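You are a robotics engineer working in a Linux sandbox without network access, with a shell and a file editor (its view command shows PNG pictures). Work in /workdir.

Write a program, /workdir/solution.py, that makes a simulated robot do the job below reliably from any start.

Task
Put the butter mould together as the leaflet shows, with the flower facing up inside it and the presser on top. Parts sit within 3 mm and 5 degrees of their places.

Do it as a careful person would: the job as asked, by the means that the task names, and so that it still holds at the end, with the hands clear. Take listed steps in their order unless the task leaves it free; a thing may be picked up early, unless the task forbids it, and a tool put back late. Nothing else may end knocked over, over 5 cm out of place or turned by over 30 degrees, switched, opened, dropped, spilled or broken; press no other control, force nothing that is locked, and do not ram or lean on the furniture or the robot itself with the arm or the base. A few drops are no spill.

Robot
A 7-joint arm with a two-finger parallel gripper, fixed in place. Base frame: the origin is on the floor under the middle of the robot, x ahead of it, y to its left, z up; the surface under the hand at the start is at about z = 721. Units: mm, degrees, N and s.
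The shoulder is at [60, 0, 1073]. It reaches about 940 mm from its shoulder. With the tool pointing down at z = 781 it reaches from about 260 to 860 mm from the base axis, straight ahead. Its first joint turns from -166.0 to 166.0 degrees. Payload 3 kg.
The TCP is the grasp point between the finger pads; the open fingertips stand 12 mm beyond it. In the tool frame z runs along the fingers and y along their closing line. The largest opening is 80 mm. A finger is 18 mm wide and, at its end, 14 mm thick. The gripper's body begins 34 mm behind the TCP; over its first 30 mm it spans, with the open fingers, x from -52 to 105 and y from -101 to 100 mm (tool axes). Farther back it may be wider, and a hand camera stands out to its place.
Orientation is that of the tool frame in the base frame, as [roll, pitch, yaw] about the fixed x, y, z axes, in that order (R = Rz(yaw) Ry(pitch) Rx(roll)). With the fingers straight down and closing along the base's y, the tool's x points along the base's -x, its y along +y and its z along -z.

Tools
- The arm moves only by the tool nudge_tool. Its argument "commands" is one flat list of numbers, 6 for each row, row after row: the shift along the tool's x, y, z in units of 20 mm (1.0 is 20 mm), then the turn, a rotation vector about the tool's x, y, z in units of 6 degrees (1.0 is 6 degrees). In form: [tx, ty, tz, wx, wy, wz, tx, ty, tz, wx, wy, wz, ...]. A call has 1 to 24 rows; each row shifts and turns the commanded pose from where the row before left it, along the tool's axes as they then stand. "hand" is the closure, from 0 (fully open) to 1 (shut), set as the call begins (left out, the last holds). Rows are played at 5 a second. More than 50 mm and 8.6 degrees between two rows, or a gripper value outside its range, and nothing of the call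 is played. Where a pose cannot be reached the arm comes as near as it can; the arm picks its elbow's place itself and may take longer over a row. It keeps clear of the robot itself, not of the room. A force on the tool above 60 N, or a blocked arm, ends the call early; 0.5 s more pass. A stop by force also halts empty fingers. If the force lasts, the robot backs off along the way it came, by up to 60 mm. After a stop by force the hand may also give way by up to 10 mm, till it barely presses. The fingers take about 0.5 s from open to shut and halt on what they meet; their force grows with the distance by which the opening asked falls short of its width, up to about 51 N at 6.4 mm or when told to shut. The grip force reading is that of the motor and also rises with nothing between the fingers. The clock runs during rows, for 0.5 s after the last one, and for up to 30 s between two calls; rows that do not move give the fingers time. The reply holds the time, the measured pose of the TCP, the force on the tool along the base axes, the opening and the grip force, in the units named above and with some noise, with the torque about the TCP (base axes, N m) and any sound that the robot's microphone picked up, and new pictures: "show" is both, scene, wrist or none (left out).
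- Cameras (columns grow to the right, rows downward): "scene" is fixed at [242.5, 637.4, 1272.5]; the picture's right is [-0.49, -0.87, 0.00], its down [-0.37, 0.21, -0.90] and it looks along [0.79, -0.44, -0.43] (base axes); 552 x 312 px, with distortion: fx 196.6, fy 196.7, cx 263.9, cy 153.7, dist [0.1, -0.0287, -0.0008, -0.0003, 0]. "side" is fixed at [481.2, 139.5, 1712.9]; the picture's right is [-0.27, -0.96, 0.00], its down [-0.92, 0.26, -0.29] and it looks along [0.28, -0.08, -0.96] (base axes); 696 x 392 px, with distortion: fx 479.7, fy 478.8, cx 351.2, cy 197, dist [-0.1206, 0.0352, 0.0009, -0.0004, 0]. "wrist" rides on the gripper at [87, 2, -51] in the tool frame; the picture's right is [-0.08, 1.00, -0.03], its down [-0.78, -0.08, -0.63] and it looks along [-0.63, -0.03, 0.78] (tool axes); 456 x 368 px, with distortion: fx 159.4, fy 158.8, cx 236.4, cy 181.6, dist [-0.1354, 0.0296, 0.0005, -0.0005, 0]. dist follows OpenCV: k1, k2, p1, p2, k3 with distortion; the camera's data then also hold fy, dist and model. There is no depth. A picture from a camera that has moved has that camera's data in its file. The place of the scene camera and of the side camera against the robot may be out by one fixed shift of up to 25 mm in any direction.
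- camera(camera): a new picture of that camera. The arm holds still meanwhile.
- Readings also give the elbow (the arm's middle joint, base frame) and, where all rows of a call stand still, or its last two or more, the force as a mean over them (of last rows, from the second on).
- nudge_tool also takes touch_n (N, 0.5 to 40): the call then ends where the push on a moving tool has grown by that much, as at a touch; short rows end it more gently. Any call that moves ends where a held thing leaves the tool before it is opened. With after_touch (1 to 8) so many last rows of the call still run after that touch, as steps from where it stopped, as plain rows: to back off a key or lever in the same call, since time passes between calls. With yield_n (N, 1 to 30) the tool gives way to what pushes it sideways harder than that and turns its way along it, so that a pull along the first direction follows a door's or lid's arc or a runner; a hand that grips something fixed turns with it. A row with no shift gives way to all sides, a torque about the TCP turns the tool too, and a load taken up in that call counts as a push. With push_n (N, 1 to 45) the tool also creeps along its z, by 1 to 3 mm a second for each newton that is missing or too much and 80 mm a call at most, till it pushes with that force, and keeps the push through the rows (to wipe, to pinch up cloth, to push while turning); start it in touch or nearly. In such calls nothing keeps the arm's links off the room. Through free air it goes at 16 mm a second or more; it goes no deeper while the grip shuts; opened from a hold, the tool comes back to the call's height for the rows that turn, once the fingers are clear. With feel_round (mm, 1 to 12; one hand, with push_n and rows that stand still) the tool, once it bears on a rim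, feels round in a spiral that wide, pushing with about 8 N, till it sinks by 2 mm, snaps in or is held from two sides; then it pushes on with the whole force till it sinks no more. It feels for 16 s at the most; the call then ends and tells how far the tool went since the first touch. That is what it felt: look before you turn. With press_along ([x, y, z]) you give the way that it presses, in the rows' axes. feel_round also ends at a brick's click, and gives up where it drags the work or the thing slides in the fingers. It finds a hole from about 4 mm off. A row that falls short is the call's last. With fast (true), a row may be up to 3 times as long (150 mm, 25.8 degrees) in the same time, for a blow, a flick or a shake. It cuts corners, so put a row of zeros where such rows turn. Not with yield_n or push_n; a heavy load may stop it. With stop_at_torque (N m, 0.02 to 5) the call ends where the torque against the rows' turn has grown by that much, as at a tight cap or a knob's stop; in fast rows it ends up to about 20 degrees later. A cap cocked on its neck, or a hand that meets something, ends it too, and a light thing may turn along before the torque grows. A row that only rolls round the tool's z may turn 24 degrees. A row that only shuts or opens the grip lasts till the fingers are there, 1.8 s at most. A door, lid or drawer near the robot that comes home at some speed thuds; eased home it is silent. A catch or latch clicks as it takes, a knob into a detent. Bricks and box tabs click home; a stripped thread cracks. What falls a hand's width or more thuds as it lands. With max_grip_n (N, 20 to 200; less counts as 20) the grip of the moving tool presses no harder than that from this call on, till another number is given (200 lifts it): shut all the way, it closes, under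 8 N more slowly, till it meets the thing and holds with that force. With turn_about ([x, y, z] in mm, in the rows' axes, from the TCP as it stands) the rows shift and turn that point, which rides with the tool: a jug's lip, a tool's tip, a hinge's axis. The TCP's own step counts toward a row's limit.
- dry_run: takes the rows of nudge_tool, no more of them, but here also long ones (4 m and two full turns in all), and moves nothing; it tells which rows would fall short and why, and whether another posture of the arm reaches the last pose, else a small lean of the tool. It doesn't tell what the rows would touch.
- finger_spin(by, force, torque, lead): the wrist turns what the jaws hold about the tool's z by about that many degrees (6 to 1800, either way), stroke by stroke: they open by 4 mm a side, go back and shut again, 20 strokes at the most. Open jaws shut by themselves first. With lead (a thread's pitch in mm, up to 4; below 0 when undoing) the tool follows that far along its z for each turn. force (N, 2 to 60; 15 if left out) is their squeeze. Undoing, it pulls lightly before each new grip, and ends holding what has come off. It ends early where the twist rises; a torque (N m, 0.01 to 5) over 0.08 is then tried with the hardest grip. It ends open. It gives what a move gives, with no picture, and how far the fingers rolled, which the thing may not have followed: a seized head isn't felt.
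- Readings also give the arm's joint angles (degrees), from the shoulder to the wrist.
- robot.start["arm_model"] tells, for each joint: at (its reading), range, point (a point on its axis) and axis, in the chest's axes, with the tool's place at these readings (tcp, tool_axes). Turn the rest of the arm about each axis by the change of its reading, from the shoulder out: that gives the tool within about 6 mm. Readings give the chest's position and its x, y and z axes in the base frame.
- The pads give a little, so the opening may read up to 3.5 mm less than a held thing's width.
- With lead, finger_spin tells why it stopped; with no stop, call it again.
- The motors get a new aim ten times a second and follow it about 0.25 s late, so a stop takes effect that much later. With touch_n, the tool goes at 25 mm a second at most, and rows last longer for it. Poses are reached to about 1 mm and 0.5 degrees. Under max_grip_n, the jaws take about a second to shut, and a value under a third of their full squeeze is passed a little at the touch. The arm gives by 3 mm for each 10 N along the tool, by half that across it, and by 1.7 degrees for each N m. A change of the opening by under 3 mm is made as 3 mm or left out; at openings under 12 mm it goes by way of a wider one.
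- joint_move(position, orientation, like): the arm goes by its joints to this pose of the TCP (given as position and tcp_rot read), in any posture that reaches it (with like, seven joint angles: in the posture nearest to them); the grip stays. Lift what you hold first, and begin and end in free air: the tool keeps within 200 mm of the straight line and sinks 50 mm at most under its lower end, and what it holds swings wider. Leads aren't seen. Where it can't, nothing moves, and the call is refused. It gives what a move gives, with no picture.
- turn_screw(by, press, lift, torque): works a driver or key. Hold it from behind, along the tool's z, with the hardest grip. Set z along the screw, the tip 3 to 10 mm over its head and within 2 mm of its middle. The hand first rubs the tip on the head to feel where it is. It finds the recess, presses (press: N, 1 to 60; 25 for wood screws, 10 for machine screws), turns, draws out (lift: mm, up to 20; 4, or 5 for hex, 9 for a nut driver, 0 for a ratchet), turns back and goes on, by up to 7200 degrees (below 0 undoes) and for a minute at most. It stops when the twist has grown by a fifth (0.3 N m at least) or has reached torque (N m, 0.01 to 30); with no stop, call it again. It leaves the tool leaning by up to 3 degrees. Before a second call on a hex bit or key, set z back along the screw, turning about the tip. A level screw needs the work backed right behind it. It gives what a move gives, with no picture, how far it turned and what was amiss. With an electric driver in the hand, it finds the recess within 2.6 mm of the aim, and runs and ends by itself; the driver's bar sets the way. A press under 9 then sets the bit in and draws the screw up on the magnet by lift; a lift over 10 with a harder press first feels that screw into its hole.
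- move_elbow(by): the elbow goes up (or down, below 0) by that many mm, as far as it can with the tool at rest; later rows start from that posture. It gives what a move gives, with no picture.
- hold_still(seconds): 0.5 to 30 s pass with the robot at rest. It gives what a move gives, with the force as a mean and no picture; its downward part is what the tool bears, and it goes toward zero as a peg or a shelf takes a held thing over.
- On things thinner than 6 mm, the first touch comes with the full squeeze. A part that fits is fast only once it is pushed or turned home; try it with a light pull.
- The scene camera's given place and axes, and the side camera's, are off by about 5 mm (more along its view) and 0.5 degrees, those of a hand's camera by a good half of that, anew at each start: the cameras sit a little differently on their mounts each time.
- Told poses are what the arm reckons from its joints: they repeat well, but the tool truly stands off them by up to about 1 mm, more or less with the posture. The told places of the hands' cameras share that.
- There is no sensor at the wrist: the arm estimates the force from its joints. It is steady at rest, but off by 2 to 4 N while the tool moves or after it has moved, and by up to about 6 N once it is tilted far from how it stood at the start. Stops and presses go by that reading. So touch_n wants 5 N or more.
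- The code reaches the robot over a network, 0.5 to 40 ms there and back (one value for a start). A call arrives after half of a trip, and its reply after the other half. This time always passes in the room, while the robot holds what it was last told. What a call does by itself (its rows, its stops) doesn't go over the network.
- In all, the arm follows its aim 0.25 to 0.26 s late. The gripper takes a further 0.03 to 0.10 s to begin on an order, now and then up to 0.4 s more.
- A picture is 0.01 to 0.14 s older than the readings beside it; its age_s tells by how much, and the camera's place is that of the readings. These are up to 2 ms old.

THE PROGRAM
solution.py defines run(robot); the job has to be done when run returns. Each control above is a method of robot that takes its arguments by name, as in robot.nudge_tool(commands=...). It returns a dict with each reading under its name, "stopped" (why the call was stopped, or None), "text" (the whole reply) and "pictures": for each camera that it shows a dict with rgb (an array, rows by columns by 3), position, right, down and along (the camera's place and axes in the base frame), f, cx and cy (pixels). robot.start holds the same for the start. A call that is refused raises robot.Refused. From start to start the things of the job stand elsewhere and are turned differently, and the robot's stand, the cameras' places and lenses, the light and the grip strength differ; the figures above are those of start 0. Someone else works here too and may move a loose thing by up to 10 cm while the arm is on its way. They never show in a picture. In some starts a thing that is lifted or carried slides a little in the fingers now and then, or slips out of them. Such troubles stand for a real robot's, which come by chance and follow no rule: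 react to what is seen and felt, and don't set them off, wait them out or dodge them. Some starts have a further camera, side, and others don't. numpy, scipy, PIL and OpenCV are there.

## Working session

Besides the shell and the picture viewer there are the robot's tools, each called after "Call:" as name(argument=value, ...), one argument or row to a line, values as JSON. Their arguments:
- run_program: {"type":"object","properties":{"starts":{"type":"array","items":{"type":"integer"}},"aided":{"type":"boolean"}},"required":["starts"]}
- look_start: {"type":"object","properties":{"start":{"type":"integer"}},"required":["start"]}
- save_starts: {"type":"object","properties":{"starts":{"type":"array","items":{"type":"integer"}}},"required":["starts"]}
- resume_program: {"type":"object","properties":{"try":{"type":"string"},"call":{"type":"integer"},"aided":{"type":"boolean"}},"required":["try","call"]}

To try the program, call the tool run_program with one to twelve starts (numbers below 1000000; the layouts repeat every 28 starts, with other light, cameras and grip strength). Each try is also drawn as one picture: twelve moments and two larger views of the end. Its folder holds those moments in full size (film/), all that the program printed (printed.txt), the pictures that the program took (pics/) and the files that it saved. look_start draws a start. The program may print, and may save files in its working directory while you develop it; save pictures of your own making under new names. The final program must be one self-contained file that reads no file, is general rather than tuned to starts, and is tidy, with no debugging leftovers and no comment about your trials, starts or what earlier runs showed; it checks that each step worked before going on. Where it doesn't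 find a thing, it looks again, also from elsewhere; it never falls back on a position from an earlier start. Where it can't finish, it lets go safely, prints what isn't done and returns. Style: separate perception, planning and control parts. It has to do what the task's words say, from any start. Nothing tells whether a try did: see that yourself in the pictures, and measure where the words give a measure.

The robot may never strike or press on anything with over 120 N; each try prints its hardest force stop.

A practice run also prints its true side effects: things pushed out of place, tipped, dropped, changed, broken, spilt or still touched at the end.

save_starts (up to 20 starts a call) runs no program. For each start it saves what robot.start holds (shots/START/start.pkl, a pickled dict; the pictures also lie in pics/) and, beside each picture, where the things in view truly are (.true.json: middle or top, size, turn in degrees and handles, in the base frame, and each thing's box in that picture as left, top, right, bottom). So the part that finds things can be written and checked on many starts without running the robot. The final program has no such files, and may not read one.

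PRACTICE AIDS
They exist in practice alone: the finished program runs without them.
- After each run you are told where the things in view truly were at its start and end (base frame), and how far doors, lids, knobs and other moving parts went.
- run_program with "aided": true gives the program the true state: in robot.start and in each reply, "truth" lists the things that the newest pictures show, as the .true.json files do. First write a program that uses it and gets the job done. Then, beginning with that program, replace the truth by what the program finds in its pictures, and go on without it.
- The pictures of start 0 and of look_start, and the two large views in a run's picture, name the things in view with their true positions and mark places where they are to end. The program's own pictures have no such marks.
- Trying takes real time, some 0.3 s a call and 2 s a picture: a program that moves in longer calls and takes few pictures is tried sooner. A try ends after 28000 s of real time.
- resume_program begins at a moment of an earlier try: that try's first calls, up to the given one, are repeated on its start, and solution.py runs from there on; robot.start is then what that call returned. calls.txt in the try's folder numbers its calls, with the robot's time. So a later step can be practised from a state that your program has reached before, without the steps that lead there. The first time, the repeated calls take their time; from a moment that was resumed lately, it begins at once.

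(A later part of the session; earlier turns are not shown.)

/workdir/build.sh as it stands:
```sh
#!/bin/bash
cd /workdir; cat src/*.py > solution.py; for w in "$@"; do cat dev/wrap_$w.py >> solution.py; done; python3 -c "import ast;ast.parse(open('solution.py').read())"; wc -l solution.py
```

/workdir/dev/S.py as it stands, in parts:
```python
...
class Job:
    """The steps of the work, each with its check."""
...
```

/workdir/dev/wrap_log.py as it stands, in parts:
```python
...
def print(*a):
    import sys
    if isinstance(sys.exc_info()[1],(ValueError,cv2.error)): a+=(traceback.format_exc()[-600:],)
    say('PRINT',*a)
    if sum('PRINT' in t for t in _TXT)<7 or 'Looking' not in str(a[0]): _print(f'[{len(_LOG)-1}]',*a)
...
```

```bash
cd /workdir && cat src/60_job.py
```

```text
class Job:
    """The steps of the work, each with its check."""

    # How many steps in a row may pass without one more part coming into its seat.
    PATIENCE = 16
    SURVEY_SWERVES = (0, 15, -15, 30, -30)
    # Headings and pitches of the views round a spot.
    ROUND_VIEWS = ((170, 0), (90, 25), (-10, 0), (-80, 25))
    # Attempts to let a part in: how far to the side of its place, and with what push.
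    ATTEMPTS = ((0, 0, 7), (0, 0, 10), (0, 0.9, 10), (0, -0.9, 10), (1.5, 0, 12), (-1.5, 0, 12))

    def __init__(self, robot):
        self.arm, self.troubles = Arm(robot), (Setback, robot.Refused, ValueError, cv2.error)
        self.arm.follow([], show=True)
        self.scene = Scene(Lens(self.arm.reply))
        self.hand = Hand(self.scene.lens)
        # The held part, its move, and the view and its pose at the grip.
        self.part = self.move = self.gripped = None
        self.focus, self.balked, self.surveys = None, False, 0

    # ---- moving and looking

    def view(self):
        if "wrist" not in (self.arm.reply.get("pictures") or {}):
            self.go([], show=True)
        return View(self.arm.reply, self.scene.lens)

    def cloud(self, gap=None):
        """All that moves with the tool."""
        return np.vstack([self.hand.cloud(self.arm.gap if gap is None else gap)] + ([self.part.cloud()] if self.part else []))

    def go(self, poses, **options):
        arrived = self.arm.follow(poses, **options)
        self.check_grip()
        if not arrived:
            raise Setback(f"the arm didn't get there ({self.arm.reply['stopped'] or 'out of reach'})")

    def feel(self, pose, step, force=7.0, show=False):
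        """Goes down to the pose until it touches. Returns how far above it the tool has stopped."""
        self.arm.follow([pose], step=step, touch=force, show=show)
        self.check_grip()
        return (self.arm.pose - pose)[2, 3]

    def travel(self, goal, gap=None):
        self.go(route(self.scene.relief(), self.cloud(gap), self.arm.aim, goal), gap=gap, show=True)

    def look(self, target, distance, heading, pitch):
        gap = None if self.part else WIDEST_GAP
        self.travel(viewpoint(self.scene.lens, self.scene.relief(), self.cloud(gap), target, distance, heading, pitch), gap)
        return self.view()

    def look_round(self, spot):
        target, distance = np.r_[spot[:2], self.scene.table.height + 20], max(230, self.scene.lens.focal[0])
        forward = heading_and_lean(self.arm.aim)[0] - azimuth(target) > 45
        return [self.look(target, distance, *angles) for angles in self.ROUND_VIEWS[::1 if forward else -1]]

    def look_along(self, azimuths, reach, distance, heading, pitch):
        foot = np.r_[SHOULDER[:2], self.scene.table.height]
        return [self.look(foot + reach * direction(angle), distance, heading, pitch) for angle in azimuths]

    def survey(self):
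        """Looks over the whole table, each time from elsewhere, finds the kit, and measures both it and the camera."""
        scene, table = self.scene, self.scene.table
        swerve = self.SURVEY_SWERVES[self.surveys % len(self.SURVEY_SWERVES)]
        self.surveys, self.focus = self.surveys + 1, None
        views = self.look_along(np.array([-12, 20, 52]) + swerve, 660, 470, swerve, 0)
        if scene.lens.grey is None:
            scene.lens.grey = table.grey(views)
        if not scene.board:
            table.chart(views, scene.bodies)
            scene.discover(views, ["board"])
        if not scene.board:
            raise Setback("the board isn't in sight")
        middle = scene.board.middle
        reach = min(np.linalg.norm((middle - SHOULDER)[:2]) + 70, 720)
        views += self.look_along(azimuth(middle) + np.array([20, 0, -20]) + swerve, reach, 390, 175, 25)
        scene.calibrate(views, [scene.board], (12, 9, 7, 5, 5))
        views += self.look_round(scene.board.middle)
        scene.calibrate(views, [scene.board], (9, 7, 5, 5, 3, 2, 2, 1.5))
        table.chart(views, scene.bodies)
        scene.update(views[:6])
        scene.calibrate(views, scene.upright(), (3, 2, 1.5, 1.5))
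        table.chart(views, scene.bodies, with_clutter=True)
        scene.note_markings(views)

    def confirm(self, body):
        """Measures a body anew in the picture at hand, unless it is hidden. It has to be about where it was."""
        before, self.focus, views = body.pose, body.middle, [self.view()]
        if in_sight(views, body, self.scene.bodies, 0.04):
            if self.scene.track(views, body) < SEEN or max(apart(before, body.pose)) > 8:
                raise Setback(f"the {body.kind} is not where it was")

    # ---- taking and putting

    def check_grip(self):
        if self.part and self.arm.gap < 3:
            part = self.let_go()
            self.scene.lose(part)
            raise Setback(f"the {part.kind} has slipped out of the fingers")

    def let_go(self):
        part, self.part, self.balked = self.part, None, False
        part.pose, part.held = self.arm.pose @ part.pose, False
        self.focus = part.middle
        return part

    def choose_move(self, part, aside=False):
        """The best move in reach that brings a part nearer to its seat, or aside. None if there is none."""
        scene, relief = self.scene, self.scene.relief(part)
        if part.held:
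            grips = [Grips(inverse(part.pose)[None], np.zeros(1), self.move.width, self.move.opening)]
            direct = self.move.place.anchor is scene.board and not self.balked
        else:
            grips = list(takes(self.hand, scene.relief(), part.pose, grips_on(self.hand, part)))
            direct = scene.freedom(part) != ANYHOW and part.pose[2, 2] > 0.98
        if not grips:
            return None
        for places in [rests(scene, relief, part)] if aside else stages(scene, relief, part, direct):
            for move in moves(self.hand, relief, grips, places)[:8]:
                take, cloud = self.arm.aim if part.held else part.pose @ move.grip, self.hand.cloud(move.opening)
                way = route(relief, cloud, self.arm.aim, take) + route(relief, cloud, take, where(move.place) @ move.grip)
                if is_sure(part, move) and self.arm.reaches(way):
                    return move
        return None

    def reach_down(self, part, take):
        """Lowers the open fingers round a part."""
        self.go([raised(take, 62)])
        if self.feel(take, 5, show=True) > 3:
            raise Setback(f"something is in the way to the {part.kind}")
        if self.arm.reply["stopped"]:
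            self.go([raised(self.arm.aim, 1)], show=True)

    def pick(self, part, move):
        self.focus = part.middle
        self.travel(raised(part.pose @ move.grip, 65), move.opening)
        self.confirm(part)
        take = part.pose @ move.grip
        self.reach_down(part, take)
        self.confirm(part)
        self.arm.follow([], gap=0, show=True)
        if abs(self.arm.gap - move.width) > 5:
            self.arm.follow([], gap=move.opening)
            raise Setback(f"the fingers didn't get the {part.kind}")
        off = inverse(self.arm.pose) @ take
        part.pose, part.held = shift(y=-off[1, 3]) @ off @ inverse(move.grip), True
        self.part, self.gripped = part, (self.view(), part.pose)
        self.scene.unseat(part)
        self.go([raised(self.arm.aim, 16)], step=6)

    def aim_at(self, place, x=0.0, y=0.0):
        """Measures the held part and its place in one picture. Returns the tool pose that joins them."""
        view, self.part.pose = self.gripped
        self.part.pose = slide_between(view, self.view(), self.part, self.scene.bodies) @ self.part.pose
        if place.anchor:
            self.confirm(place.anchor)
        goal = where(place) @ shift(x, y) @ inverse(self.part.pose)
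        if self.scene.relief().clearance(goal[None], self.hand.cloud(self.arm.gap))[0] < -3:
            self.balked = True
            raise Setback(f"the {self.part.kind} has slid too far in the fingers")
        return goal

    def insert(self, place):
        """Lets the held part down until it bears on the floor of its place. Returns how far above that it has stopped."""
        self.travel(raised(where(place) @ inverse(self.part.pose), place.entry + 30))
        goal, self.balked = self.aim_at(place), True
        for x, y, push in self.ATTEMPTS:
            self.go([raised(goal, place.entry + 5)], step=10, show=True)
            goal = self.aim_at(place, x, y)
            self.go([raised(goal, place.entry + 3)], step=3)
            proud = self.feel(raised(goal, -3), 2.5, push) - 3
            if self.part.kind == "end" and place.anchor is self.scene.board and 10 < proud < 20:
                proud = self.pass_plate(goal, proud)
            if proud < 4 or not place.entry:
                return proud
        raise Setback(f"the {self.part.kind} doesn't go in")

    def pass_plate(self, goal, proud):
        """Eases an end outward off the plate's rim, and then nudges the plate home with it. Returns as insert does."""
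        outward = across(apply(goal, self.part.middle) - self.scene.board.middle, Z)
        for beside in shift(*np.outer(outward, (1.3, 2.6))) @ goal:
            self.go([raised(beside, proud + 2)], step=1)
            proud = self.feel(raised(beside, -3), 2.5) - 3
            if proud < 4:
                self.go([raised(beside, proud + 0.5), raised(goal, proud + 0.5)], step=1)
                break
        return proud

    def withdraw(self, relief):
        """Opens the fingers as far as there is room, and draws them back off the part."""
        gaps = np.minimum(self.move.width + np.array(RELEASE_PLAYS), WIDEST_GAP)
        roomy = relief.clearance(raised(self.arm.pose[None], 2), self.hand.finger_cloud(gaps[0]), 3)[0] > 1
        self.go([], gap=gaps[0 if roomy else 1])
        back = self.arm.aim @ shift(z=-35)
        self.go([back, raised(back, 35)], step=20, show=True)

    def put(self, place):
        proud, relief = self.insert(place), self.scene.relief()
        part = self.let_go()
        part.pose = where(place)
        self.withdraw(relief)
        if place.anchor:
            self.confirm(place.anchor)
            part.pose = where(place)
        self.confirm(part)
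        self.scene.judge([self.view()], part)
        if place.anchor is self.scene.board and (proud > 2.5 or part not in self.scene.seated):
            raise Setback(f"the {part.kind} doesn't seem to sit right")

    def shift_one(self, parts, aside=False):
        """Makes the move of the first of the parts that has one. Returns whether any had."""
        for part in parts:
            move = self.choose_move(part, aside)
            if move:
                self.move = move
                if not part.held:
                    self.pick(part, move)
                self.put(move.place)
                return True
        return False

    def draw(self, part):
        """Presses on a part with the shut fingers and draws it to where it can be taken. Returns whether there is a way."""
        self.focus, plan = part.middle, drag(self.hand, self.scene, part)
        if plan is None:
            return False
        press, way = plan
        self.travel(raised(press, 50), WIDEST_GAP)
        self.confirm(part)
        self.go([], gap=0)
        if not 2 < self.feel(raised(press, -8), 4) < 14:
            raise Setback(f"the fingers didn't meet the {part.kind}")
        self.go([raised(self.arm.aim, -2.5)])
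        self.arm.follow([shift(*way) @ self.arm.aim], step=6)
        part.pose = shift(*way) @ part.pose
        self.go([raised(self.arm.aim, 50)], step=10)
        self.go([], gap=WIDEST_GAP, show=True)
        self.confirm(part)
        return True

    def straighten(self, side):
        """Stands a leaning side upright by pinching it, a little to the outside of its seat to leave the ends room."""
        relief = self.scene.relief()
        self.focus, self.move = side.middle, pinch(self.hand, relief, side)
        if self.move:
            self.travel(raised(side.pose @ self.move.grip, 65), self.move.opening)
            self.confirm(self.scene.board)
            self.reach_down(side, side.pose @ shift(y=-0.5) @ self.move.grip)
            self.arm.follow([], gap=0)
            self.withdraw(relief)

    # ---- the whole

    def advance(self, kind):
        """Brings a part of this kind to its seat, or a step nearer to it."""
        scene = self.scene
        parts = sorted(scene.loose(kind), key=lambda part: (round(part.pose[2, 2], 2), np.linalg.norm(part.middle)))
        for side in 2 * scene.all("side"):
            if side in scene.seated and scene.leans([self.view()], side):
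                self.straighten(side)
        self.arm.lift_elbow()
        if not (self.shift_one(parts) or self.draw(parts[0]) or self.shift_one(scene.in_way_of(parts[0]), aside=True)):
            raise Setback(f"there is no way to take the {kind}")

    def step(self):
        """Does what is due next. Returns True once a last look has shown the mould complete."""
        scene, to_do = self.scene, self.scene.to_do()
        if not scene.board or (to_do and to_do[0] in scene.missing()):
            self.survey()
        elif self.part:
            if not self.shift_one([self.part]):
                self.set_down()
                raise Setback("there was no place for the part in the hand")
        elif to_do:
            self.advance(to_do[0])
        else:
            scene.update(self.look_round(scene.board.middle))
            return not scene.to_do()
        return False

    def recover(self):
        """Draws back, and finds out how things stand round the spot of the last step."""
        if self.focus is not None:
            self.arm.follow([raised(self.arm.aim, 40)], step=10)
            self.check_grip()
            self.scene.update(self.look_round(self.focus))

    def set_down(self):
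        """Lays the held part, if there is one, on the table just as it hangs."""
        if not self.part:
            return
        relief = self.scene.relief()
        goal = shift(*free_spot(self.scene, relief) - apply(self.arm.aim, self.part.middle)) @ self.arm.aim
        goal = raised(goal, -relief.clearance(goal[None], self.cloud())[0])
        self.travel(raised(goal, 30))
        self.feel(raised(goal, -3), 2.5)
        self.scene.lose(self.let_go())
        self.withdraw(relief)

    def assemble(self):
        fewest, idle, setbacks = len(ORDER), 0, 0
        while idle < self.PATIENCE:
            try:
                if setbacks:
                    self.recover()
                if setbacks % 4 == 3:
                    self.set_down()
                    self.survey()
                if self.step():
                    return
                setbacks = 0
            except self.troubles as trouble:
                print(f"Looking again: {trouble}.")
                setbacks += 1
            left = len(self.scene.to_do())
            fewest, idle = (left, 0) if left < fewest else (fewest, idle + 1)
        self.give_up()

    def give_up(self):
        with suppress(*self.troubles):
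            self.set_down()
            self.go([raised(self.arm.aim, 80)], step=10)
        print("Not done:", ", ".join(self.scene.to_do()) or "the last check")


def run(robot):
    Job(robot).assemble()
```

```bash
cd /workdir && grep -n "PLATE_TOLERANCE" src/*.py && cat dev/wrap_log.py && cat dev/chk.py && cat > dev/wrap_bias.py <<'EOF'

# ---- development wrapper: puts the plate off its place
PLATE_TOLERANCE=(5.5,2.1,3.5)
_aim=Job.aim_at
Job.aim_at=lambda s,place,x=0.,y=0.:_aim(s,place,x+(3.3 if s.part.kind=='plate' and place.anchor is s.scene.board else 0),y)
_pp=Job.pass_plate
def _p(s,g,p):
    r=_pp(s,g,p);print('pass_plate',p,r);return r
Job.pass_plate=_p
EOF
./build.sh log bias; cat src/10_kit.py
```

```text
src/10_kit.py:76:PLATE_TOLERANCE, GUIDED_TOLERANCE = (2.1, 2.1, 3.5), (4.5, 2.5, 4.0)
src/35_scene.py:110:        return np.divide(errors, PLATE_TOLERANCE if part.kind == "plate" else GUIDED_TOLERANCE).max()


# ---- development wrapper
import pickle, time, traceback, copy
np.set_printoptions(precision=2, suppress=True, linewidth=200)
_LOG=[];_EV=[];_TXT=[];_JOB=[]
def say(*a): _TXT.append(f'[{len(_LOG)-1}] '+' '.join(f'{x:.2f}' if isinstance(x,(float,np.floating)) else str(x) for x in a))
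_print=print
def print(*a):
    import sys
    if isinstance(sys.exc_info()[1],(ValueError,cv2.error)): a+=(traceback.format_exc()[-600:],)
    say('PRINT',*a)
    if sum('PRINT' in t for t in _TXT)<7 or 'Looking' not in str(a[0]): _print(f'[{len(_LOG)-1}]',*a)
def six(T): return np.r_[T[:3,3],turn_of(T)]
class _Robot:
    def __init__(s,r): s.r=r;s.start=r.start;s.Refused=r.Refused;_LOG.append(dict(r.start))
    def __getattr__(s,n):
        def f(**k):
            r=getattr(s.r,n)(**k);d=dict(r);d['call']=(n,k);_LOG.append(d)
            if r.get('stopped'): say('  stop',r['stopped'][:60],r['position'],r['ft_force'],r['finger_gap'])
            for q in r:
                if 'short' in q and r[q] or 'out of reach' in q: say('  ',q,str(r[q])[:200])
            return r
        return f
def _snap(bs): return [(b.kind,b.pose.copy(),b.size,b.held) for b in bs]
def _state(sc): return dict(bodies=_snap(sc.bodies),seated=[sc.bodies.index(b) for b in sc.seated],lost=_snap(sc.lost),height=sc.table.height,top=np.packbits(sc.table.top),clutter=np.packbits(sc.table.clutter))
_V=View.__init__
def _vi(s,reply,lens): _V(s,reply,lens);s.no=len(_LOG)-1
View.__init__=_vi
_track=track
def track(views,group,bodies,freedom):
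    a=group[0].pose;pre=_snap(bodies);q=_track(views,group,bodies,freedom)
    _EV.append(dict(what='track',views=[v.no for v in views],group=[bodies.index(b) for b in group if b in bodies],pre=pre,post=_snap(bodies),error=views[0].lens.error,grey=views[0].lens.grey,freedom=freedom,q=q))
    say('  track',group[0].kind,'held' if group[0].held else '',len(views),q,six(inverse(a)@group[0].pose).round(1));return q
def _hook(cls,name,after,before=lambda *a,**k:None):
    f=getattr(cls,name)
    def g(s,*a,**k):
        b=before(s,*a,**k);t=time.process_time();r=f(s,*a,**k);after(s,r,time.process_time()-t,b,*a);return r
    setattr(cls,name,g)
def _off(sc,p): return six(inverse(sc.nearest_seat(p))@p.pose).round(1)
def _ev(what,sc,views,**k): _EV.append(dict(what=what,views=[v.no for v in views],post=_snap(sc.bodies),state=_state(sc),error=sc.lens.error,grey=sc.lens.grey,call=len(_LOG)-1,**k))
def _mv(s,m,t,b,p,*a):
    _ev('plan',s.scene,[],part=s.scene.bodies.index(p),aim=s.arm.aim)
    if not m: return say('NOMOVE',p.kind,p.middle.round(),p.pose[2,:3],'cpu',t)
    T=s.arm.aim if p.held else p.pose@m.grip;G=where(m.place)@m.grip
    say('MOVE',p.kind,p.middle.round(),'up',p.pose[2,:3].round(1),'grip',m.grip[:3,3].round(),m.grip[:3,1],'lean',round(lean_of(T)),round(lean_of(G)),'open',round(m.opening),np.round(posture(T)),np.round(posture(G)),'to',m.place.anchor and m.place.anchor.kind,where(m.place)[2,:3].round(1),'cpu',t)
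_hook(Job,'__init__',lambda s,*a:_JOB.append(s))
_hook(Job,'choose_move',_mv)
_hook(Job,'let_go',lambda s,p,t,b:say('  let go',p.kind,_off(s.scene,p),np.round(s.arm.reply['joint angles'])))
_hook(Job,'pick',lambda s,r,t,b,p,*a:_ev('grip',s.scene,[s.gripped[0]],group=[s.scene.bodies.index(p)]))
_hook(Scene,'note_markings',lambda s,r,t,b,V:(_ev('survey',s,V),say('CAL',six(s.lens.error),s.size,s.table.height,s.lens.focal,s.missing())))
_hook(Scene,'update',lambda s,r,t,b,V:(_ev('update',s,V,before=b),say('UPDATE todo',len(s.to_do()),'missing',s.missing(),'cpu',t)),lambda s,V:_state(s))
_hook(Scene,'search',lambda s,r,t,b,V,k:say('  search',k,r and r[0][1].middle.round(),r and r[0][1].pose[2,:3].round(2),np.array([q for q,_ in r[:4]])))
_hook(Scene,'accept',lambda s,r,t,_,V,b:say('  accept',b.kind,b.middle.round(),b.pose[2,:3].round(2),b in s.seated))
_hook(Job,'straighten',lambda s,r,t,b,p:print('straightened',s.move.grip[:3,3].round(),s.move.opening))
_hook(Job,'pass_plate',lambda s,r,t,b,g,p:print('pass_plate',round(p,1),round(r,1)))
_hook(Scene,'judge',lambda s,r,t,b,V,p:b[0] and p not in s.seated and print('UNSEATED',p.kind,b[1]),lambda s,V,p:(p in s.seated,s.board and _off(s,p)))
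_hook(Scene,'lose',lambda s,r,t,b,p:b and print('LOST SEATED',p.kind),lambda s,p:p in s.seated)
_run=run
def run(robot):
    try: _run(_Robot(robot))
    except SystemError: pass
    except Exception: print(traceback.format_exc()[-900:])
    finally:
        _print('calls',len(_LOG),'cpu',round(time.process_time()))
        for r in _LOG:
            for p in (r.get('pictures') or {}).values():
                if 'rgb' in p: p['png']=cv2.imencode('.png',p.pop('rgb'))[1]
        pickle.dump(_LOG,open('log.pkl','wb'));pickle.dump(_EV,open('ev.pkl','wb'));open('say.txt','w').write('\n'.join(_TXT)+'\n')
from tools import *
for n in expand(sys.argv[1:]):
    A=load(n);T=[]
    for r in A[::-1][:4]:
        for t in r.get('truth',[]):
            if t['name'] in NAMES and not any(o['name']==t['name'] and np.linalg.norm(np.subtract(o['centre'],t['centre']))<15 for o in T): T.append(t)
    b=[t for t in T if t['name']=='mould board']
    if not b: print(n,'no truth');continue
    b=b[0];s=b['size'][0]/230;B=shift(*b['centre'])@turn(b['yaw']*Z);out=[];cnt=0
    for t in T:
        k,a=NAMES[t['name']]
        if k not in ORDER: continue
        cnt+=1;p=apply(inverse(B),np.array(t['centre'],float));d=np.abs(p)-np.abs(SEATS[k][:3,3])*s;y=wrap(t['yaw']-b['yaw'])
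        y=wrap(y+(180 if p[1]>0 else 0)) if k=='side' else wrap(2*y)/2
        if np.linalg.norm(d)>1.8 or abs(y)>2 or t['tilt']>2: out.append(f"{k} {d.round(1)} yaw {y:.0f} tilt {t['tilt']}")
    print(n,cnt,'parts',*out or ['ok'])
1948 solution.py
# ======================================================================================
# The kit and the hand. A part's frame lies in its middle, x along it and z up. All of the
# kit shares one size factor, which is measured.
# ======================================================================================

def slotted_shape(length, width, height, slot_length, slot_y, slot_width, depth, colour):
    """A block with two slots along it."""
    x, y, top = length / 2, width / 2, height / 2
    inner, outer, end, upper = slot_y - slot_width / 2, slot_y + slot_width / 2, slot_length / 2, (top - depth, top)
    solids = [box((-x, x), (-y, y), (-top, top - depth), colour), box((-end, end), (-inner, inner), upper, colour)]
    for s in (-1, 1):
        solids += [box((-end, end), (s * outer, s * y), upper, colour), box((s * end, s * x), (-y, y), upper, colour)]
    return Shape(solids, 8.0)


def side_shape():
    """A board with a notch near each end, and two upright grooves in its +y face."""
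    solids = [box((-49.5, 49.5), (-6, 6), (-33, 33))]
    for s in (-1, 1):
        solids += [box((s * 49.5, s * 60.6), (-6, 1.5), (-33, 33)), box((s * 60.6, s * 67.3), (-6, 6), (-33, 33)),
                   box((s * 67.3, s * 82.6), (-6, 6), (-33, 21)), box((s * 82.6, s * 90), (-6, 6), (-33, 33))]
    return Shape(solids)


def end_shape():
    outline = [(a * x, b * z) for a in (-1, 1) for b in (-1, 1) for x, z in ((29, 26.2), (27.2, 28))]
    return Shape([Solid(slab(outline, 5))])


def yoke_shape():
    bar = [(s * x, z) for s in (-1, 1) for x, z in ((51, -4), (51, 16), (46, 21))]
    leg = [(37.6, -4), (51, -4), (51, -18.5), (48.5, -21), (39.3, -21), (37.6, -15)]
    return Shape([Solid(slab(o, 6.8), BROWN) for o in (bar, leg, [(-x, z) for x, z in leg])], 5.0)


def presser_shape():
    return Shape([box((-48.8, 48.8), (-23.6, 23.6), (-41, -28)),
                  Solid(lathe([(9, -28), (9, 8)]), BROWN),
                  Solid(lathe([(9, 8), (13.8, 12), (13.8, 34), (8, 41)]), BROWN)])


SHAPES = {
    "board": slotted_shape(228.6, 138.9, 22, 182.5, 31, 14.5, 10, WOOD),
    "long stand": slotted_shape(200, 100, 18, 181.6, 30, 13, 12, GREEN),
    "short stand": slotted_shape(80, 100, 18, 59.6, 30, 11.1, 12, GREEN),
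    "leaflet": Shape([Solid(apply(turn(-36 * X), grid((-200, 200), (-1, 1), (-156, 156))), PAPER)], 20.0),
    "plate": Shape([box((-48.8, 48.8), (-23.7, 23.7), (-8, 7.2))]),
    "side": side_shape(),
    "end": end_shape(),
    "yoke": yoke_shape(),
    "presser": presser_shape(),
}

ORDER = ("plate", "side", "side", "end", "end", "yoke", "yoke", "presser")
NOMINAL_TABLE, NOMINAL_SIZE = 721.0, 0.96
HALF_TURN = turn(180 * Z)
STANDS = {"side": "long stand", "end": "short stand"}
STAND_SLOT_Y, STAND_SLOT_FLOOR, STAND_SLOT_DEPTH = 30.0, -3.0, 12.0

# The directions of a part that point up in the ways that it can lie, the upright way first.
UPS = {"plate": [Z, Y, X], "side": [Z, Y, X], "end": [Z, Y], "yoke": [Z, Y, -Z, X],
       "presser": [Z, unit(Y - 0.16 * Z), unit(X - 0.56 * Z)]}

# A part's place in the board's frame; its twin's place is half a turn round the board.
SEATS = {
    "plate": shift(z=19),
    "side": shift(0, -31, 34),
    "end": shift(55, 0, 39) @ turn(90 * Z),
    "yoke": shift(75, 0, 60) @ turn(90 * Z),
    "presser": shift(z=68),
}
# How far above its place a part begins to go in.
ENTRIES = {"plate": 0.0, "side": 26.0, "end": 56.0, "yoke": 17.0, "presser": 40.0}
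# How far off its place a part may seem to be: sideways, in height and in angle. Once they are
# down, all parts but the plate are kept in place sideways by the slots, grooves and notches.
PLATE_TOLERANCE, GUIDED_TOLERANCE = (2.1, 2.1, 3.5), (4.5, 2.5, 4.0)

# Where the fingers can take a part: the closing line, the width there, and the points between the pads.
HOLDS = {
    "plate": [(Y, 48, grid(steps(39, 13), [0], [0])), (Z, 16, grid([-36, 0, 36], [-12, 0, 12], [0]))],
    "side": [(Y, 12, grid(steps(38, 19), [0], [-19, 19])), (Y, 12, grid([-76, 76], [0], [-20, 10])),
             (Z, 66, grid([-55, -30, 0, 30, 55], [0], [0]))],
    "end": [(Y, 10, grid([-16, 0, 16], [0], [-15, 0, 15])), (X, 58, grid([0], [0], [-17, 0, 17])),
            (Z, 56, grid([-17, 0, 17], [0], [0]))],
    "yoke": [(Y, 14, grid(steps(42, 14), [0], [9])), (Y, 14, grid([-44, 44], [0], [-9])),
             (Z, 25, grid([-25, 0, 25], [0], [8.5])), (Z, 42, grid([-43, 43], [0], [0]))],
    "presser": [(direction(a), 27.6, grid([0], [0], [24])) for a in range(0, 180, 15)],
}

FINGERTIP, WIDEST_GAP = 12.0, 80.0
PALM = box((-36, 36), (-104, 104), (-110, -34))
DOWN = turn(180 * Y)


def finger_solids(gap):
    """The two fingers in the tool frame."""
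    tip = [(x, y, z) for x in (-9, 9) for y, z in ((0, FINGERTIP), (14, FINGERTIP), (0, -8), (16, -8))]
    root = [(x, y, z) for x in (-11, 11) for y, z in ((0, -8), (16, -8), (0, -36), (28, -26), (28, -36))]
    return [Solid([(x, s * (y + gap / 2), z) for x, y, z in piece]) for s in (-1, 1) for piece in (tip, root)]


def hand_solids(camera):
    """What follows behind the fingers in the tool frame: the palm, the camera on its bracket, and the wrist."""
    x, y, _ = camera
    return [box((-33, 33), (-102, 102), (-105, -34)), box((-52, x + 20), (y - 25, y + 25), (-105, -34)),
            Solid(lathe([(60, -105), (60, -290)], 12))]


class Body:
    """A thing on the table. Its pose is in the base frame, or in the tool frame while it is held."""

    def __init__(self, kind, pose, size):
        self.kind, self.shape, self.pose, self.size = kind, SHAPES[kind], pose, size
        self.held = False

    def at(self, pose):
        return Body(self.kind, pose, self.size)

    @property
    def middle(self):
        return self.pose[:3, 3]

    @property
    def half(self):
        return -self.shape.low * self.size

    def corners(self):
        return apply(self.pose, self.shape.corners * self.size)

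    def cloud(self):
        """Points all over its surface."""
        return apply(self.pose, np.vstack([self.shape.points[::2], self.shape.skin]) * self.size)

    def distance(self, points):
        return self.shape.distance(apply(inverse(self.pose), points) / self.size) * self.size


def lacking(kinds, bodies):
    """Those of the listed kinds that the bodies don't account for."""
    return [kind for i, kind in enumerate(kinds) if kinds[:i + 1].count(kind) > sum(body.kind == kind for body in bodies)]
```

Call:
run_program(
  starts=[122,123,124],
  aided=true,
)

```text
start 122: the program ran to its end; ended at 265 s after 116 calls; force stops 0; side effects: none; picture: runs/022_start122/film.png
truly, at the start (base frame, mm): mould board middle [570.0, 112.0, 733.0], turned -170.0 degrees; mould side middle [617.0, 307.0, 760.0], turned -177.0 degrees; mould end middle [754.0, -37.0, 755.0], turned 114.0 degrees; mould yoke middle [587.0, -53.0, 742.0], turned -174.0 degrees; mould side middle [614.0, 365.0, 760.0], turned 3.0 degrees; mould end middle [777.0, -90.0, 755.0], turned 114.0 degrees; mould yoke middle [836.0, 34.0, 742.0], turned -167.0 degrees; flower plate middle [756.0, 180.0, 730.0], turned -135.0 degrees; butter presser middle [755.0, 77.0, 762.0], turned -178.0 degrees
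truly, at the end (base frame, mm): mould board middle [570.0, 113.0, 733.0], turned -170.0 degrees; mould side middle [564.0, 142.0, 765.0], turned -170.0 degrees; mould end middle [622.0, 122.0, 770.0], turned -170.0 degrees; mould yoke middle [641.0, 125.0, 790.0], turned -170.0 degrees; mould side middle [575.0, 83.0, 765.0], turned 10.0 degrees; mould end middle [518.0, 103.0, 770.0], turned -170.0 degrees; mould yoke middle [499.0, 99.0, 790.0], turned 11.0 degrees; flower plate middle [569.0, 113.0, 751.0], turned -170.0 degrees; butter presser middle [571.0, 113.0, 798.0], turned -170.0 degrees; long drying stand middle [615.0, 336.0, 731.0], turned 3.0 degrees; short drying stand middle [765.0, -64.0, 731.0], turned -66.0 degrees; butter mould leaflet middle [968.0, 181.0, 845.0], turned -90.0 degrees
calls 117 cpu 41

start 123: the program ran to its end; ended at 897 s after 418 calls; force stops 0; side effects: none; picture: runs/022_start123/film.png
truly, at the start (base frame, mm): mould board middle [570.0, 167.0, 732.0], turned 116.0 degrees; mould side middle [673.0, 385.0, 759.0], turned 173.0 degrees; mould end middle [681.0, -17.0, 754.0], turned 121.0 degrees; mould yoke middle [734.0, 271.0, 742.0], turned 137.0 degrees; mould side middle [680.0, 443.0, 759.0], turned -7.0 degrees; mould end middle [712.0, -67.0, 754.0], turned 121.0 degrees; mould yoke middle [559.0, -102.0, 742.0], turned 47.0 degrees; flower plate middle [829.0, 255.0, 729.0], turned -105.0 degrees; butter presser middle [771.0, 73.0, 761.0], turned -35.0 degrees; short drying stand middle [696.0, -42.0, 730.0], turned -59.0 degrees
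truly, at the end (base frame, mm): mould board middle [581.0, 152.0, 732.0], turned 116.0 degrees; mould side middle [673.0, 384.0, 759.0], turned 173.0 degrees; mould end middle [680.0, -15.0, 754.0], turned 121.0 degrees; mould yoke middle [734.0, 271.0, 742.0], turned 137.0 degrees; mould side middle [554.0, 138.0, 765.0], turned -64.0 degrees; mould end middle [711.0, -65.0, 754.0], turned 121.0 degrees; mould yoke middle [559.0, -102.0, 742.0], turned 47.0 degrees; flower plate middle [338.0, 425.0, 729.0], turned 20.0 degrees; butter presser middle [771.0, 73.0, 761.0], turned -35.0 degrees; long drying stand middle [676.0, 413.0, 730.0], turned -7.0 degrees; stoneware butter crock middle [632.0, 709.0, 784.0], turned -45.0 degrees
[43] Looking again: the side has slipped out of the fingers.
[121] pass_plate 15.2 15.2
[121] pass_plate 15.177112258708235 15.177112258708235
[128] pass_plate 15.1 15.1
[128] pass_plate 15.069196454111193 15.069196454111193
[135] pass_plate 15.4 15.1
[135] pass_plate 15.364461561097414 15.064461561097346
[142] pass_plate 15.3 15.4
[142] pass_plate 15.255957611190865 15.355957611190888
[149] pass_plate 15.2 15.1
[149] pass_plate 15.242475294950282 15.142475294950259
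[156] pass_plate 15.2 15.1
[156] pass_plate 15.237438300372105 15.137438300372082
[183] pass_plate 15.3 15.4
[183] pass_plate 15.343167633821622 15.443167633821645
[190] pass_plate 15.4 15.2
[190] pass_plate 15.444254811121596 15.244254811121664
[197] pass_plate 15.1 15.1
[197] pass_plate 15.138716920550337 15.138716920550337
[204] pass_plate 15.4 15.3
[204] pass_plate 15.433141606418644 15.333141606418621
[211] pass_plate 15.2 15.4
[211] pass_plate 15.219521466456058 15.41952146645599
[218] pass_plate 15.4 15.3
[218] pass_plate 15.423041230728927 15.323041230728904
[245] pass_plate 15.3 15.3
[245] pass_plate 15.32196621215735 15.32196621215735
[252] pass_plate 15.4 15.3
[252] pass_plate 15.42625086515693 15.326250865156908
[259] pass_plate 15.7 15.6
[259] pass_plate 15.719283891767532 15.619283891767509
[266] pass_plate 15.4 15.4
[266] pass_plate 15.425587956904678 15.425587956904678
[273] pass_plate 15.4 15.3
[273] pass_plate 15.421853739036578 15.321853739036555
[280] pass_plate 15.5 15.4
[280] pass_plate 15.525037130664828 15.425037130664805
[285] UNSEATED plate [ 5.7  1.   0.  -0.   0.   1. ]
[418] Not done: plate, side, end, end, yoke, yoke, presser
calls 419 cpu 105

start 124: the program ran to its end; ended at 440 s after 183 calls; force stops 0; side effects: none; picture: runs/022_start124/film.png
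truly, at the start (base frame, mm): mould board middle [645.0, 24.0, 737.0], turned -131.0 degrees; mould side middle [658.0, 195.0, 763.0], turned 170.0 degrees; mould end middle [826.0, -118.0, 758.0], turned 117.0 degrees; mould yoke middle [866.0, -285.0, 746.0], turned 0.0 degrees; mould side middle [668.0, 251.0, 763.0], turned -10.0 degrees; mould end middle [852.0, -168.0, 758.0], turned 117.0 degrees; mould yoke middle [562.0, -248.0, 746.0], turned 31.0 degrees; flower plate middle [886.0, 135.0, 734.0], turned -62.0 degrees; butter presser middle [809.0, 46.0, 765.0], turned 48.0 degrees; long drying stand middle [663.0, 223.0, 735.0], turned -10.0 degrees
truly, at the end (base frame, mm): mould board middle [645.0, 24.0, 737.0], turned -131.0 degrees; mould side middle [668.0, 5.0, 769.0], turned 49.0 degrees; mould end middle [679.0, 64.0, 773.0], turned -131.0 degrees; mould yoke middle [599.0, -30.0, 793.0], turned 49.0 degrees; mould side middle [623.0, 43.0, 769.0], turned -131.0 degrees; mould end middle [611.0, -15.0, 773.0], turned -131.0 degrees; mould yoke middle [692.0, 78.0, 793.0], turned -131.0 degrees; flower plate middle [645.0, 23.0, 755.0], turned -131.0 degrees; butter presser middle [646.0, 25.0, 801.0], turned -131.0 degrees; long drying stand middle [663.0, 222.0, 735.0], turned -10.0 degrees; short drying stand middle [839.0, -143.0, 735.0], turned -63.0 degrees; butter mould leaflet middle [1101.0, 83.0, 870.0], turned -88.0 degrees
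[50] Looking again: the side has slipped out of the fingers.
[124] pass_plate 14.9 -0.3
[124] pass_plate 14.869807671003855 -0.33019232899619055
calls 184 cpu 63
```

```bash
cd /workdir && grep -v "track\|search" runs/022_start123/say.txt | grep -v "  stop\|pass_plate" | cut -c1-230 | head -120
```

```text
[4]   accept board [570. 169. 732.] [-0. -0.  1.] False
[11]   accept leaflet [990. 176. 860.] [0. 0. 1.] False
[11]   accept long stand [676. 416. 730.] [-0. -0.  1.] False
[11]   accept side [672. 387. 759.] [-0.   -0.01  1.  ] False
[11]   accept side [680. 445. 759.] [-0.    0.01  1.  ] False
[11]   accept short stand [697. -41. 730.] [ 0. -0.  1.] False
[11]   accept end [681. -15. 754.] [-0.  0.  1.] False
[11]   accept end [712. -65. 754.] [0.   0.01 1.  ] False
[11]   accept presser [771.  74. 761.] [0. 0. 1.] False
[11]   accept plate [830. 257. 729.] [-0.  0.  1.] False
[11]   accept yoke [733. 272. 741.] [ 0. -0.  1.] False
[11]   accept yoke [ 559. -100.  741.] [-0.  0.  1.] False
[11] UPDATE todo 8 missing [] cpu 16.65
[11] CAL [ 0.79  0.07 -0.77  0.03 -0.13  0.07] 0.97 720.92 [172.3 171.9] []
[12] MOVE plate [829. 257. 729.] up [-0.  0.  1.] grip [30.  0. 13.] [ 0. -1. -0.] lean 20 20 open 67 [691.  25.  44. -78.] [ 492.   35.   35. -134.] to board [-0.  0.  1.] cpu 0.36
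[21]   let go plate [ 3.4  0.4  0.1 -0.1  0.1 -0.3] [  -4.   35.   15.  122.   21.   32. -124.]
[24] MOVE side [672. 387. 759.] up [-0. -0.  1.] grip [ 0.  0. 18.] [ 0. -1.  0.] lean 0 0 open 32 [642.   0.  45.  39.] [485.   0.  26.  83.] to board [-0. -0.  1.] cpu 0.84
[33]   let go side [ 0.2 -0.2 -0.1  0.  -0.  -0.1] [ 46.  35. -25. 121.  29.  30.  63.]
[36] MOVE side [679. 445. 759.] up [-0.  0.  1.] grip [ 0.  0. 21.] [ 0. -1.  0.] lean 1 0 open 32 [ 678.    1.   52. -138.] [427.   0.  20. -98.] to board [0. 0. 1.] cpu 0.90
[43]   let go side [-172.8  212.3   81.4    0.4    0.1   49.3] [  22.   45.   16.   83.  -14.   53. -124.]
[43] PRINT Looking again: the side has slipped out of the fingers.
[48]   accept side [703. 503. 727.] [-0. -1.  0.] False
[48] UPDATE todo 6 missing [] cpu 7.41
[48] NOMOVE side [703. 503. 727.] [-0. -1.  0.] cpu 0.27
[56] MOVE side [612. 529. 727.] up [ 0. -1.  0.] grip [-37. -11.   0.] [ 0. -0. -1.] lean 35 55 open 80 [640.  59.  35. -73.] [ 444.   77.   57. -148.] to None [-1. -0.  0.] cpu 0.88
[66]   let go side [-357.   -75.3   45.   -79.7   61.8   79.5] [ -18.   46.   63.  136.   36.   27. -126.]
[69]    out of reach, approached as far as the arm can row 1
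[70] MOVE side [319. 445. 808.] up [-1. -0.  0.] grip [-4.  0. 28.] [ 0. -1.  0.] lean 65 25 open 32 [ 689.   14.  118. -168.] [ 632.   37.   29. -105.] to long stand [-0. -0.  1.] cpu 1.38
[79]   let go side [-198.9  247.7   -5.1   -0.     0.1   56.7] [  29.   54.   10.   83.  -48.   33. -100.]
[82] MOVE side [679. 443. 759.] up [0. 0. 1.] grip [ 0.  0. 21.] [0. 1. 0.] lean 0 0 open 32 [678.   0.  53.  43.] [427.   0.  20.  82.] to board [0. 0. 1.] cpu 1.08
[92]   let go side [-0.3 -0.2 -0.3 -0.1  0.   0.3] [ 35.  26. -15. 134.  18.  22.  69.]
[95] MOVE end [681. -15. 754.] up [-0.  0.  1.] grip [ 0.  0. 15.] [0. 1. 0.] lean 5 5 open 30 [556.   4.  38. -29.] [470.   0.  30.  -2.] to board [0. 0. 1.] cpu 1.04
[105]   let go end [ 0.5 -0.3  0.1 -0.  -0.  -0.3] [ 25.  29.  -1. 126.   1.  30.  -2.]
[108] MOVE end [711. -65. 754.] up [0. 0. 1.] grip [ 0.  0. 15.] [ 0. -1.  0.] lean 5 5 open 30 [588.   5.  41. -33.] [484.   2.  32. -11.] to board [-0. -0.  1.] cpu 1.02
[156] PRINT Looking again: the end doesn't go in.
[161] UPDATE todo 4 missing [] cpu 2.45
[162] MOVE end [-2. -0. 14.] up [ 0.1 -0.  -1. ] grip [ 0.  0. 14.] [ 0. -1.  0.] lean 0 5 open 30 [ 447.    0.   37. -169.] [589.   5.  42. -33.] to short stand [-0.  0.  1.] cpu 0.06
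[167]   let go end [-26.2 212.3 -16.1   0.2   0.2   5.8] [  4.  46. -10.  97.   7.  41. -40.]
[170] MOVE end [712. -64. 754.] up [-0.  0.  1.] grip [ 0.  0. 15.] [ 0. -1.  0.] lean 5 5 open 30 [589.   5.  42. -33.] [485.   2.  32. -12.] to board [-0. -0.  1.] cpu 0.93
[218] PRINT Looking again: the end doesn't go in.
[223] UPDATE todo 4 missing [] cpu 2.28
[224] MOVE end [-2.  0. 14.] up [ 0.1  0.  -1. ] grip [ 0.  0. 14.] [ 0. -1. -0.] lean 0 5 open 30 [ 448.    0.   38. -169.] [588.   5.  41. -33.] to short stand [-0. -0.  1.] cpu 0.06
[229]   let go end [-25.8 206.2 -15.9  -0.1   0.2   5.5] [  7.  47. -14.  97.  11.  41. -42.]
[232] MOVE end [712. -65. 754.] up [0. 0. 1.] grip [ 0.  0. 15.] [ 0. -1.  0.] lean 5 5 open 30 [588.   5.  41. -33.] [486.   2.  32. -12.] to board [-0. -0.  1.] cpu 1.19
[280] PRINT Looking again: the end doesn't go in.
[285] PRINT UNSEATED plate [ 5.7  1.   0.  -0.   0.   1. ]
[285]   accept presser [772.  73. 761.] [0. 0. 1.] False
[285] UPDATE todo 5 missing [] cpu 2.61
[286] MOVE end [-2. -0. 15.] up [ 0.1 -0.  -1. ] grip [ 0. -0. 15.] [-0. -1.  0.] lean 0 5 open 30 [ 449.    0.   38. -169.] [589.   4.  42. -33.] to short stand [-0. -0.  1.] cpu 0.06
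[291]   let go end [-26.5 200.2 -15.6   0.    0.2   6. ] [  9.  47. -16.  97.  14.  42. -44.]
[293] NOMOVE plate [582. 148. 750.] [-0. -0.  1.] cpu 0.51
[294] MOVE end [556. 201. 770.] up [0. 0. 1.] grip [ 1.  0. 21.] [0. 1. 0.] lean 5 5 open 30 [471.   1.  31.  -3.] [556.   4.  38. -29.] to short stand [0. 0. 1.] cpu 0.81
[303]   let go end [  19.6 -141.1  -15.6    0.2   -0.1    5.8] [ 14.  42. -15. 106.  12.  39. -40.]
[305] NOMOVE plate [582. 148. 750.] [-0. -0.  1.] cpu 0.44
[306] MOVE side [606. 166. 765.] up [ 0. -0.  1.] grip [ 0.  0. 18.] [ 0. -1.  0.] lean 0 0 open 32 [490.   0.  27.  81.] [642.   0.  46.  39.] to long stand [-0. -0.  1.] cpu 1.19
[315]   let go side [ 169.6 -154.3   -6.     0.2   -0.5   57.2] [ 42.  55. -13.  79.  14.  48.  32.]
[317] NOMOVE plate [582. 148. 750.] [-0. -0.  1.] cpu 0.45
[324] PRINT Looking again: the plate is not where it was.
[329]   accept presser [771.  74. 761.] [-0. -0.  1.] False
[329]   accept plate [678. 154. 741.] [-0.    0.57  0.82] False
[329] UPDATE todo 7 missing [] cpu 9.75
[330] MOVE plate [678. 154. 741.] up [-0.   0.6  0.8] grip [-0.  1. 13.] [ 0.   -0.99  0.14] lean 27 8 open 56 [665.   5.  76.  82.] [463.   2.  28. -85.] to None [0. 0. 1.] cpu 0.86
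[341]   let go plate [-351.6 -101.7  -18.1    0.4   -0.1   24.3] [ 45.  33.  10. 127. -11.  28. -76.]
[344] MOVE plate [335. 426. 729.] up [-0. -0.  1.] grip [-1.  0.  7.] [ 0. -1.  0.] lean 10 10 open 67 [451.  29.  21. -56.] [466.  13.  28.  25.] to None [0. 0. 1.] cpu 1.01
[353]   let go plate [352.  102.3 -21.5  -0.1  -0.1  84.2] [ 61.  34.  -4. 126.  18.  28.  21.]
[356] MOVE plate [334. 425. 729.] up [-0. -0.  1.] grip [-1.  0.  7.] [ 0. -1.  0.] lean 10 10 open 67 [467.  13.  28.  25.] [466.  13.  28.  25.] to None [0. 0. 1.] cpu 1.03
[362]   let go plate [351.6 102.7   8.3   0.   -0.   84. ] [ 61.  30.  -4. 128.  15.  31.  24.]
[362] PRINT Looking again: the plate has slipped out of the fingers.
[367]   accept plate [335. 426. 729.] [-0.  0.  1.] False
[367] UPDATE todo 7 missing [] cpu 2.30
[368] MOVE plate [335. 426. 729.] up [-0.  0.  1.] grip [-1.  0.  7.] [ 0. -1.  0.] lean 10 10 open 67 [467.  13.  28.  25.] [466.  13.  28.  25.] to None [0. 0. 1.] cpu 1.05
[378]   let go plate [351.8 102.5 -21.5   0.1  -0.1  84.1] [ 66.  35.  -8. 126.  22.  30.  18.]
[381] MOVE plate [335. 425. 729.] up [-0. -0.  1.] grip [-1.  0.  7.] [ 0. -1.  0.] lean 10 10 open 67 [467.  13.  28.  25.] [466.  13.  28.  25.] to None [0. 0. 1.] cpu 1.05
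[390]   let go plate [351.7 102.7 -21.6   0.1  -0.1  84.1] [ 66.  34.  -8. 126.  23.  30.  18.]
[393] MOVE plate [334. 425. 729.] up [-0. -0.  1.] grip [-1.  0.  7.] [ 0. -1.  0.] lean 10 10 open 67 [466.  13.  28.  25.] [466.  13.  28.  25.] to None [0. 0. 1.] cpu 1.02
[402]   let go plate [352.3 102.6 -21.3   0.   -0.   84.2] [ 66.  35.  -8. 126.  23.  30.  18.]
[405] MOVE plate [335. 426. 729.] up [0. 0. 1.] grip [-1.  0.  7.] [0. 1. 0.] lean 10 10 open 67 [ 467.   13.   28. -155.] [ 466.   13.   28. -155.] to None [0. 0. 1.] cpu 0.99
[415]   let go plate [352.  101.9 -21.6   0.   -0.   84.2] [  37.   36.   17.  126.  -10.   28. -139.]
[418] PRINT Not done: plate, side, end, end, yoke, yoke, presser
```

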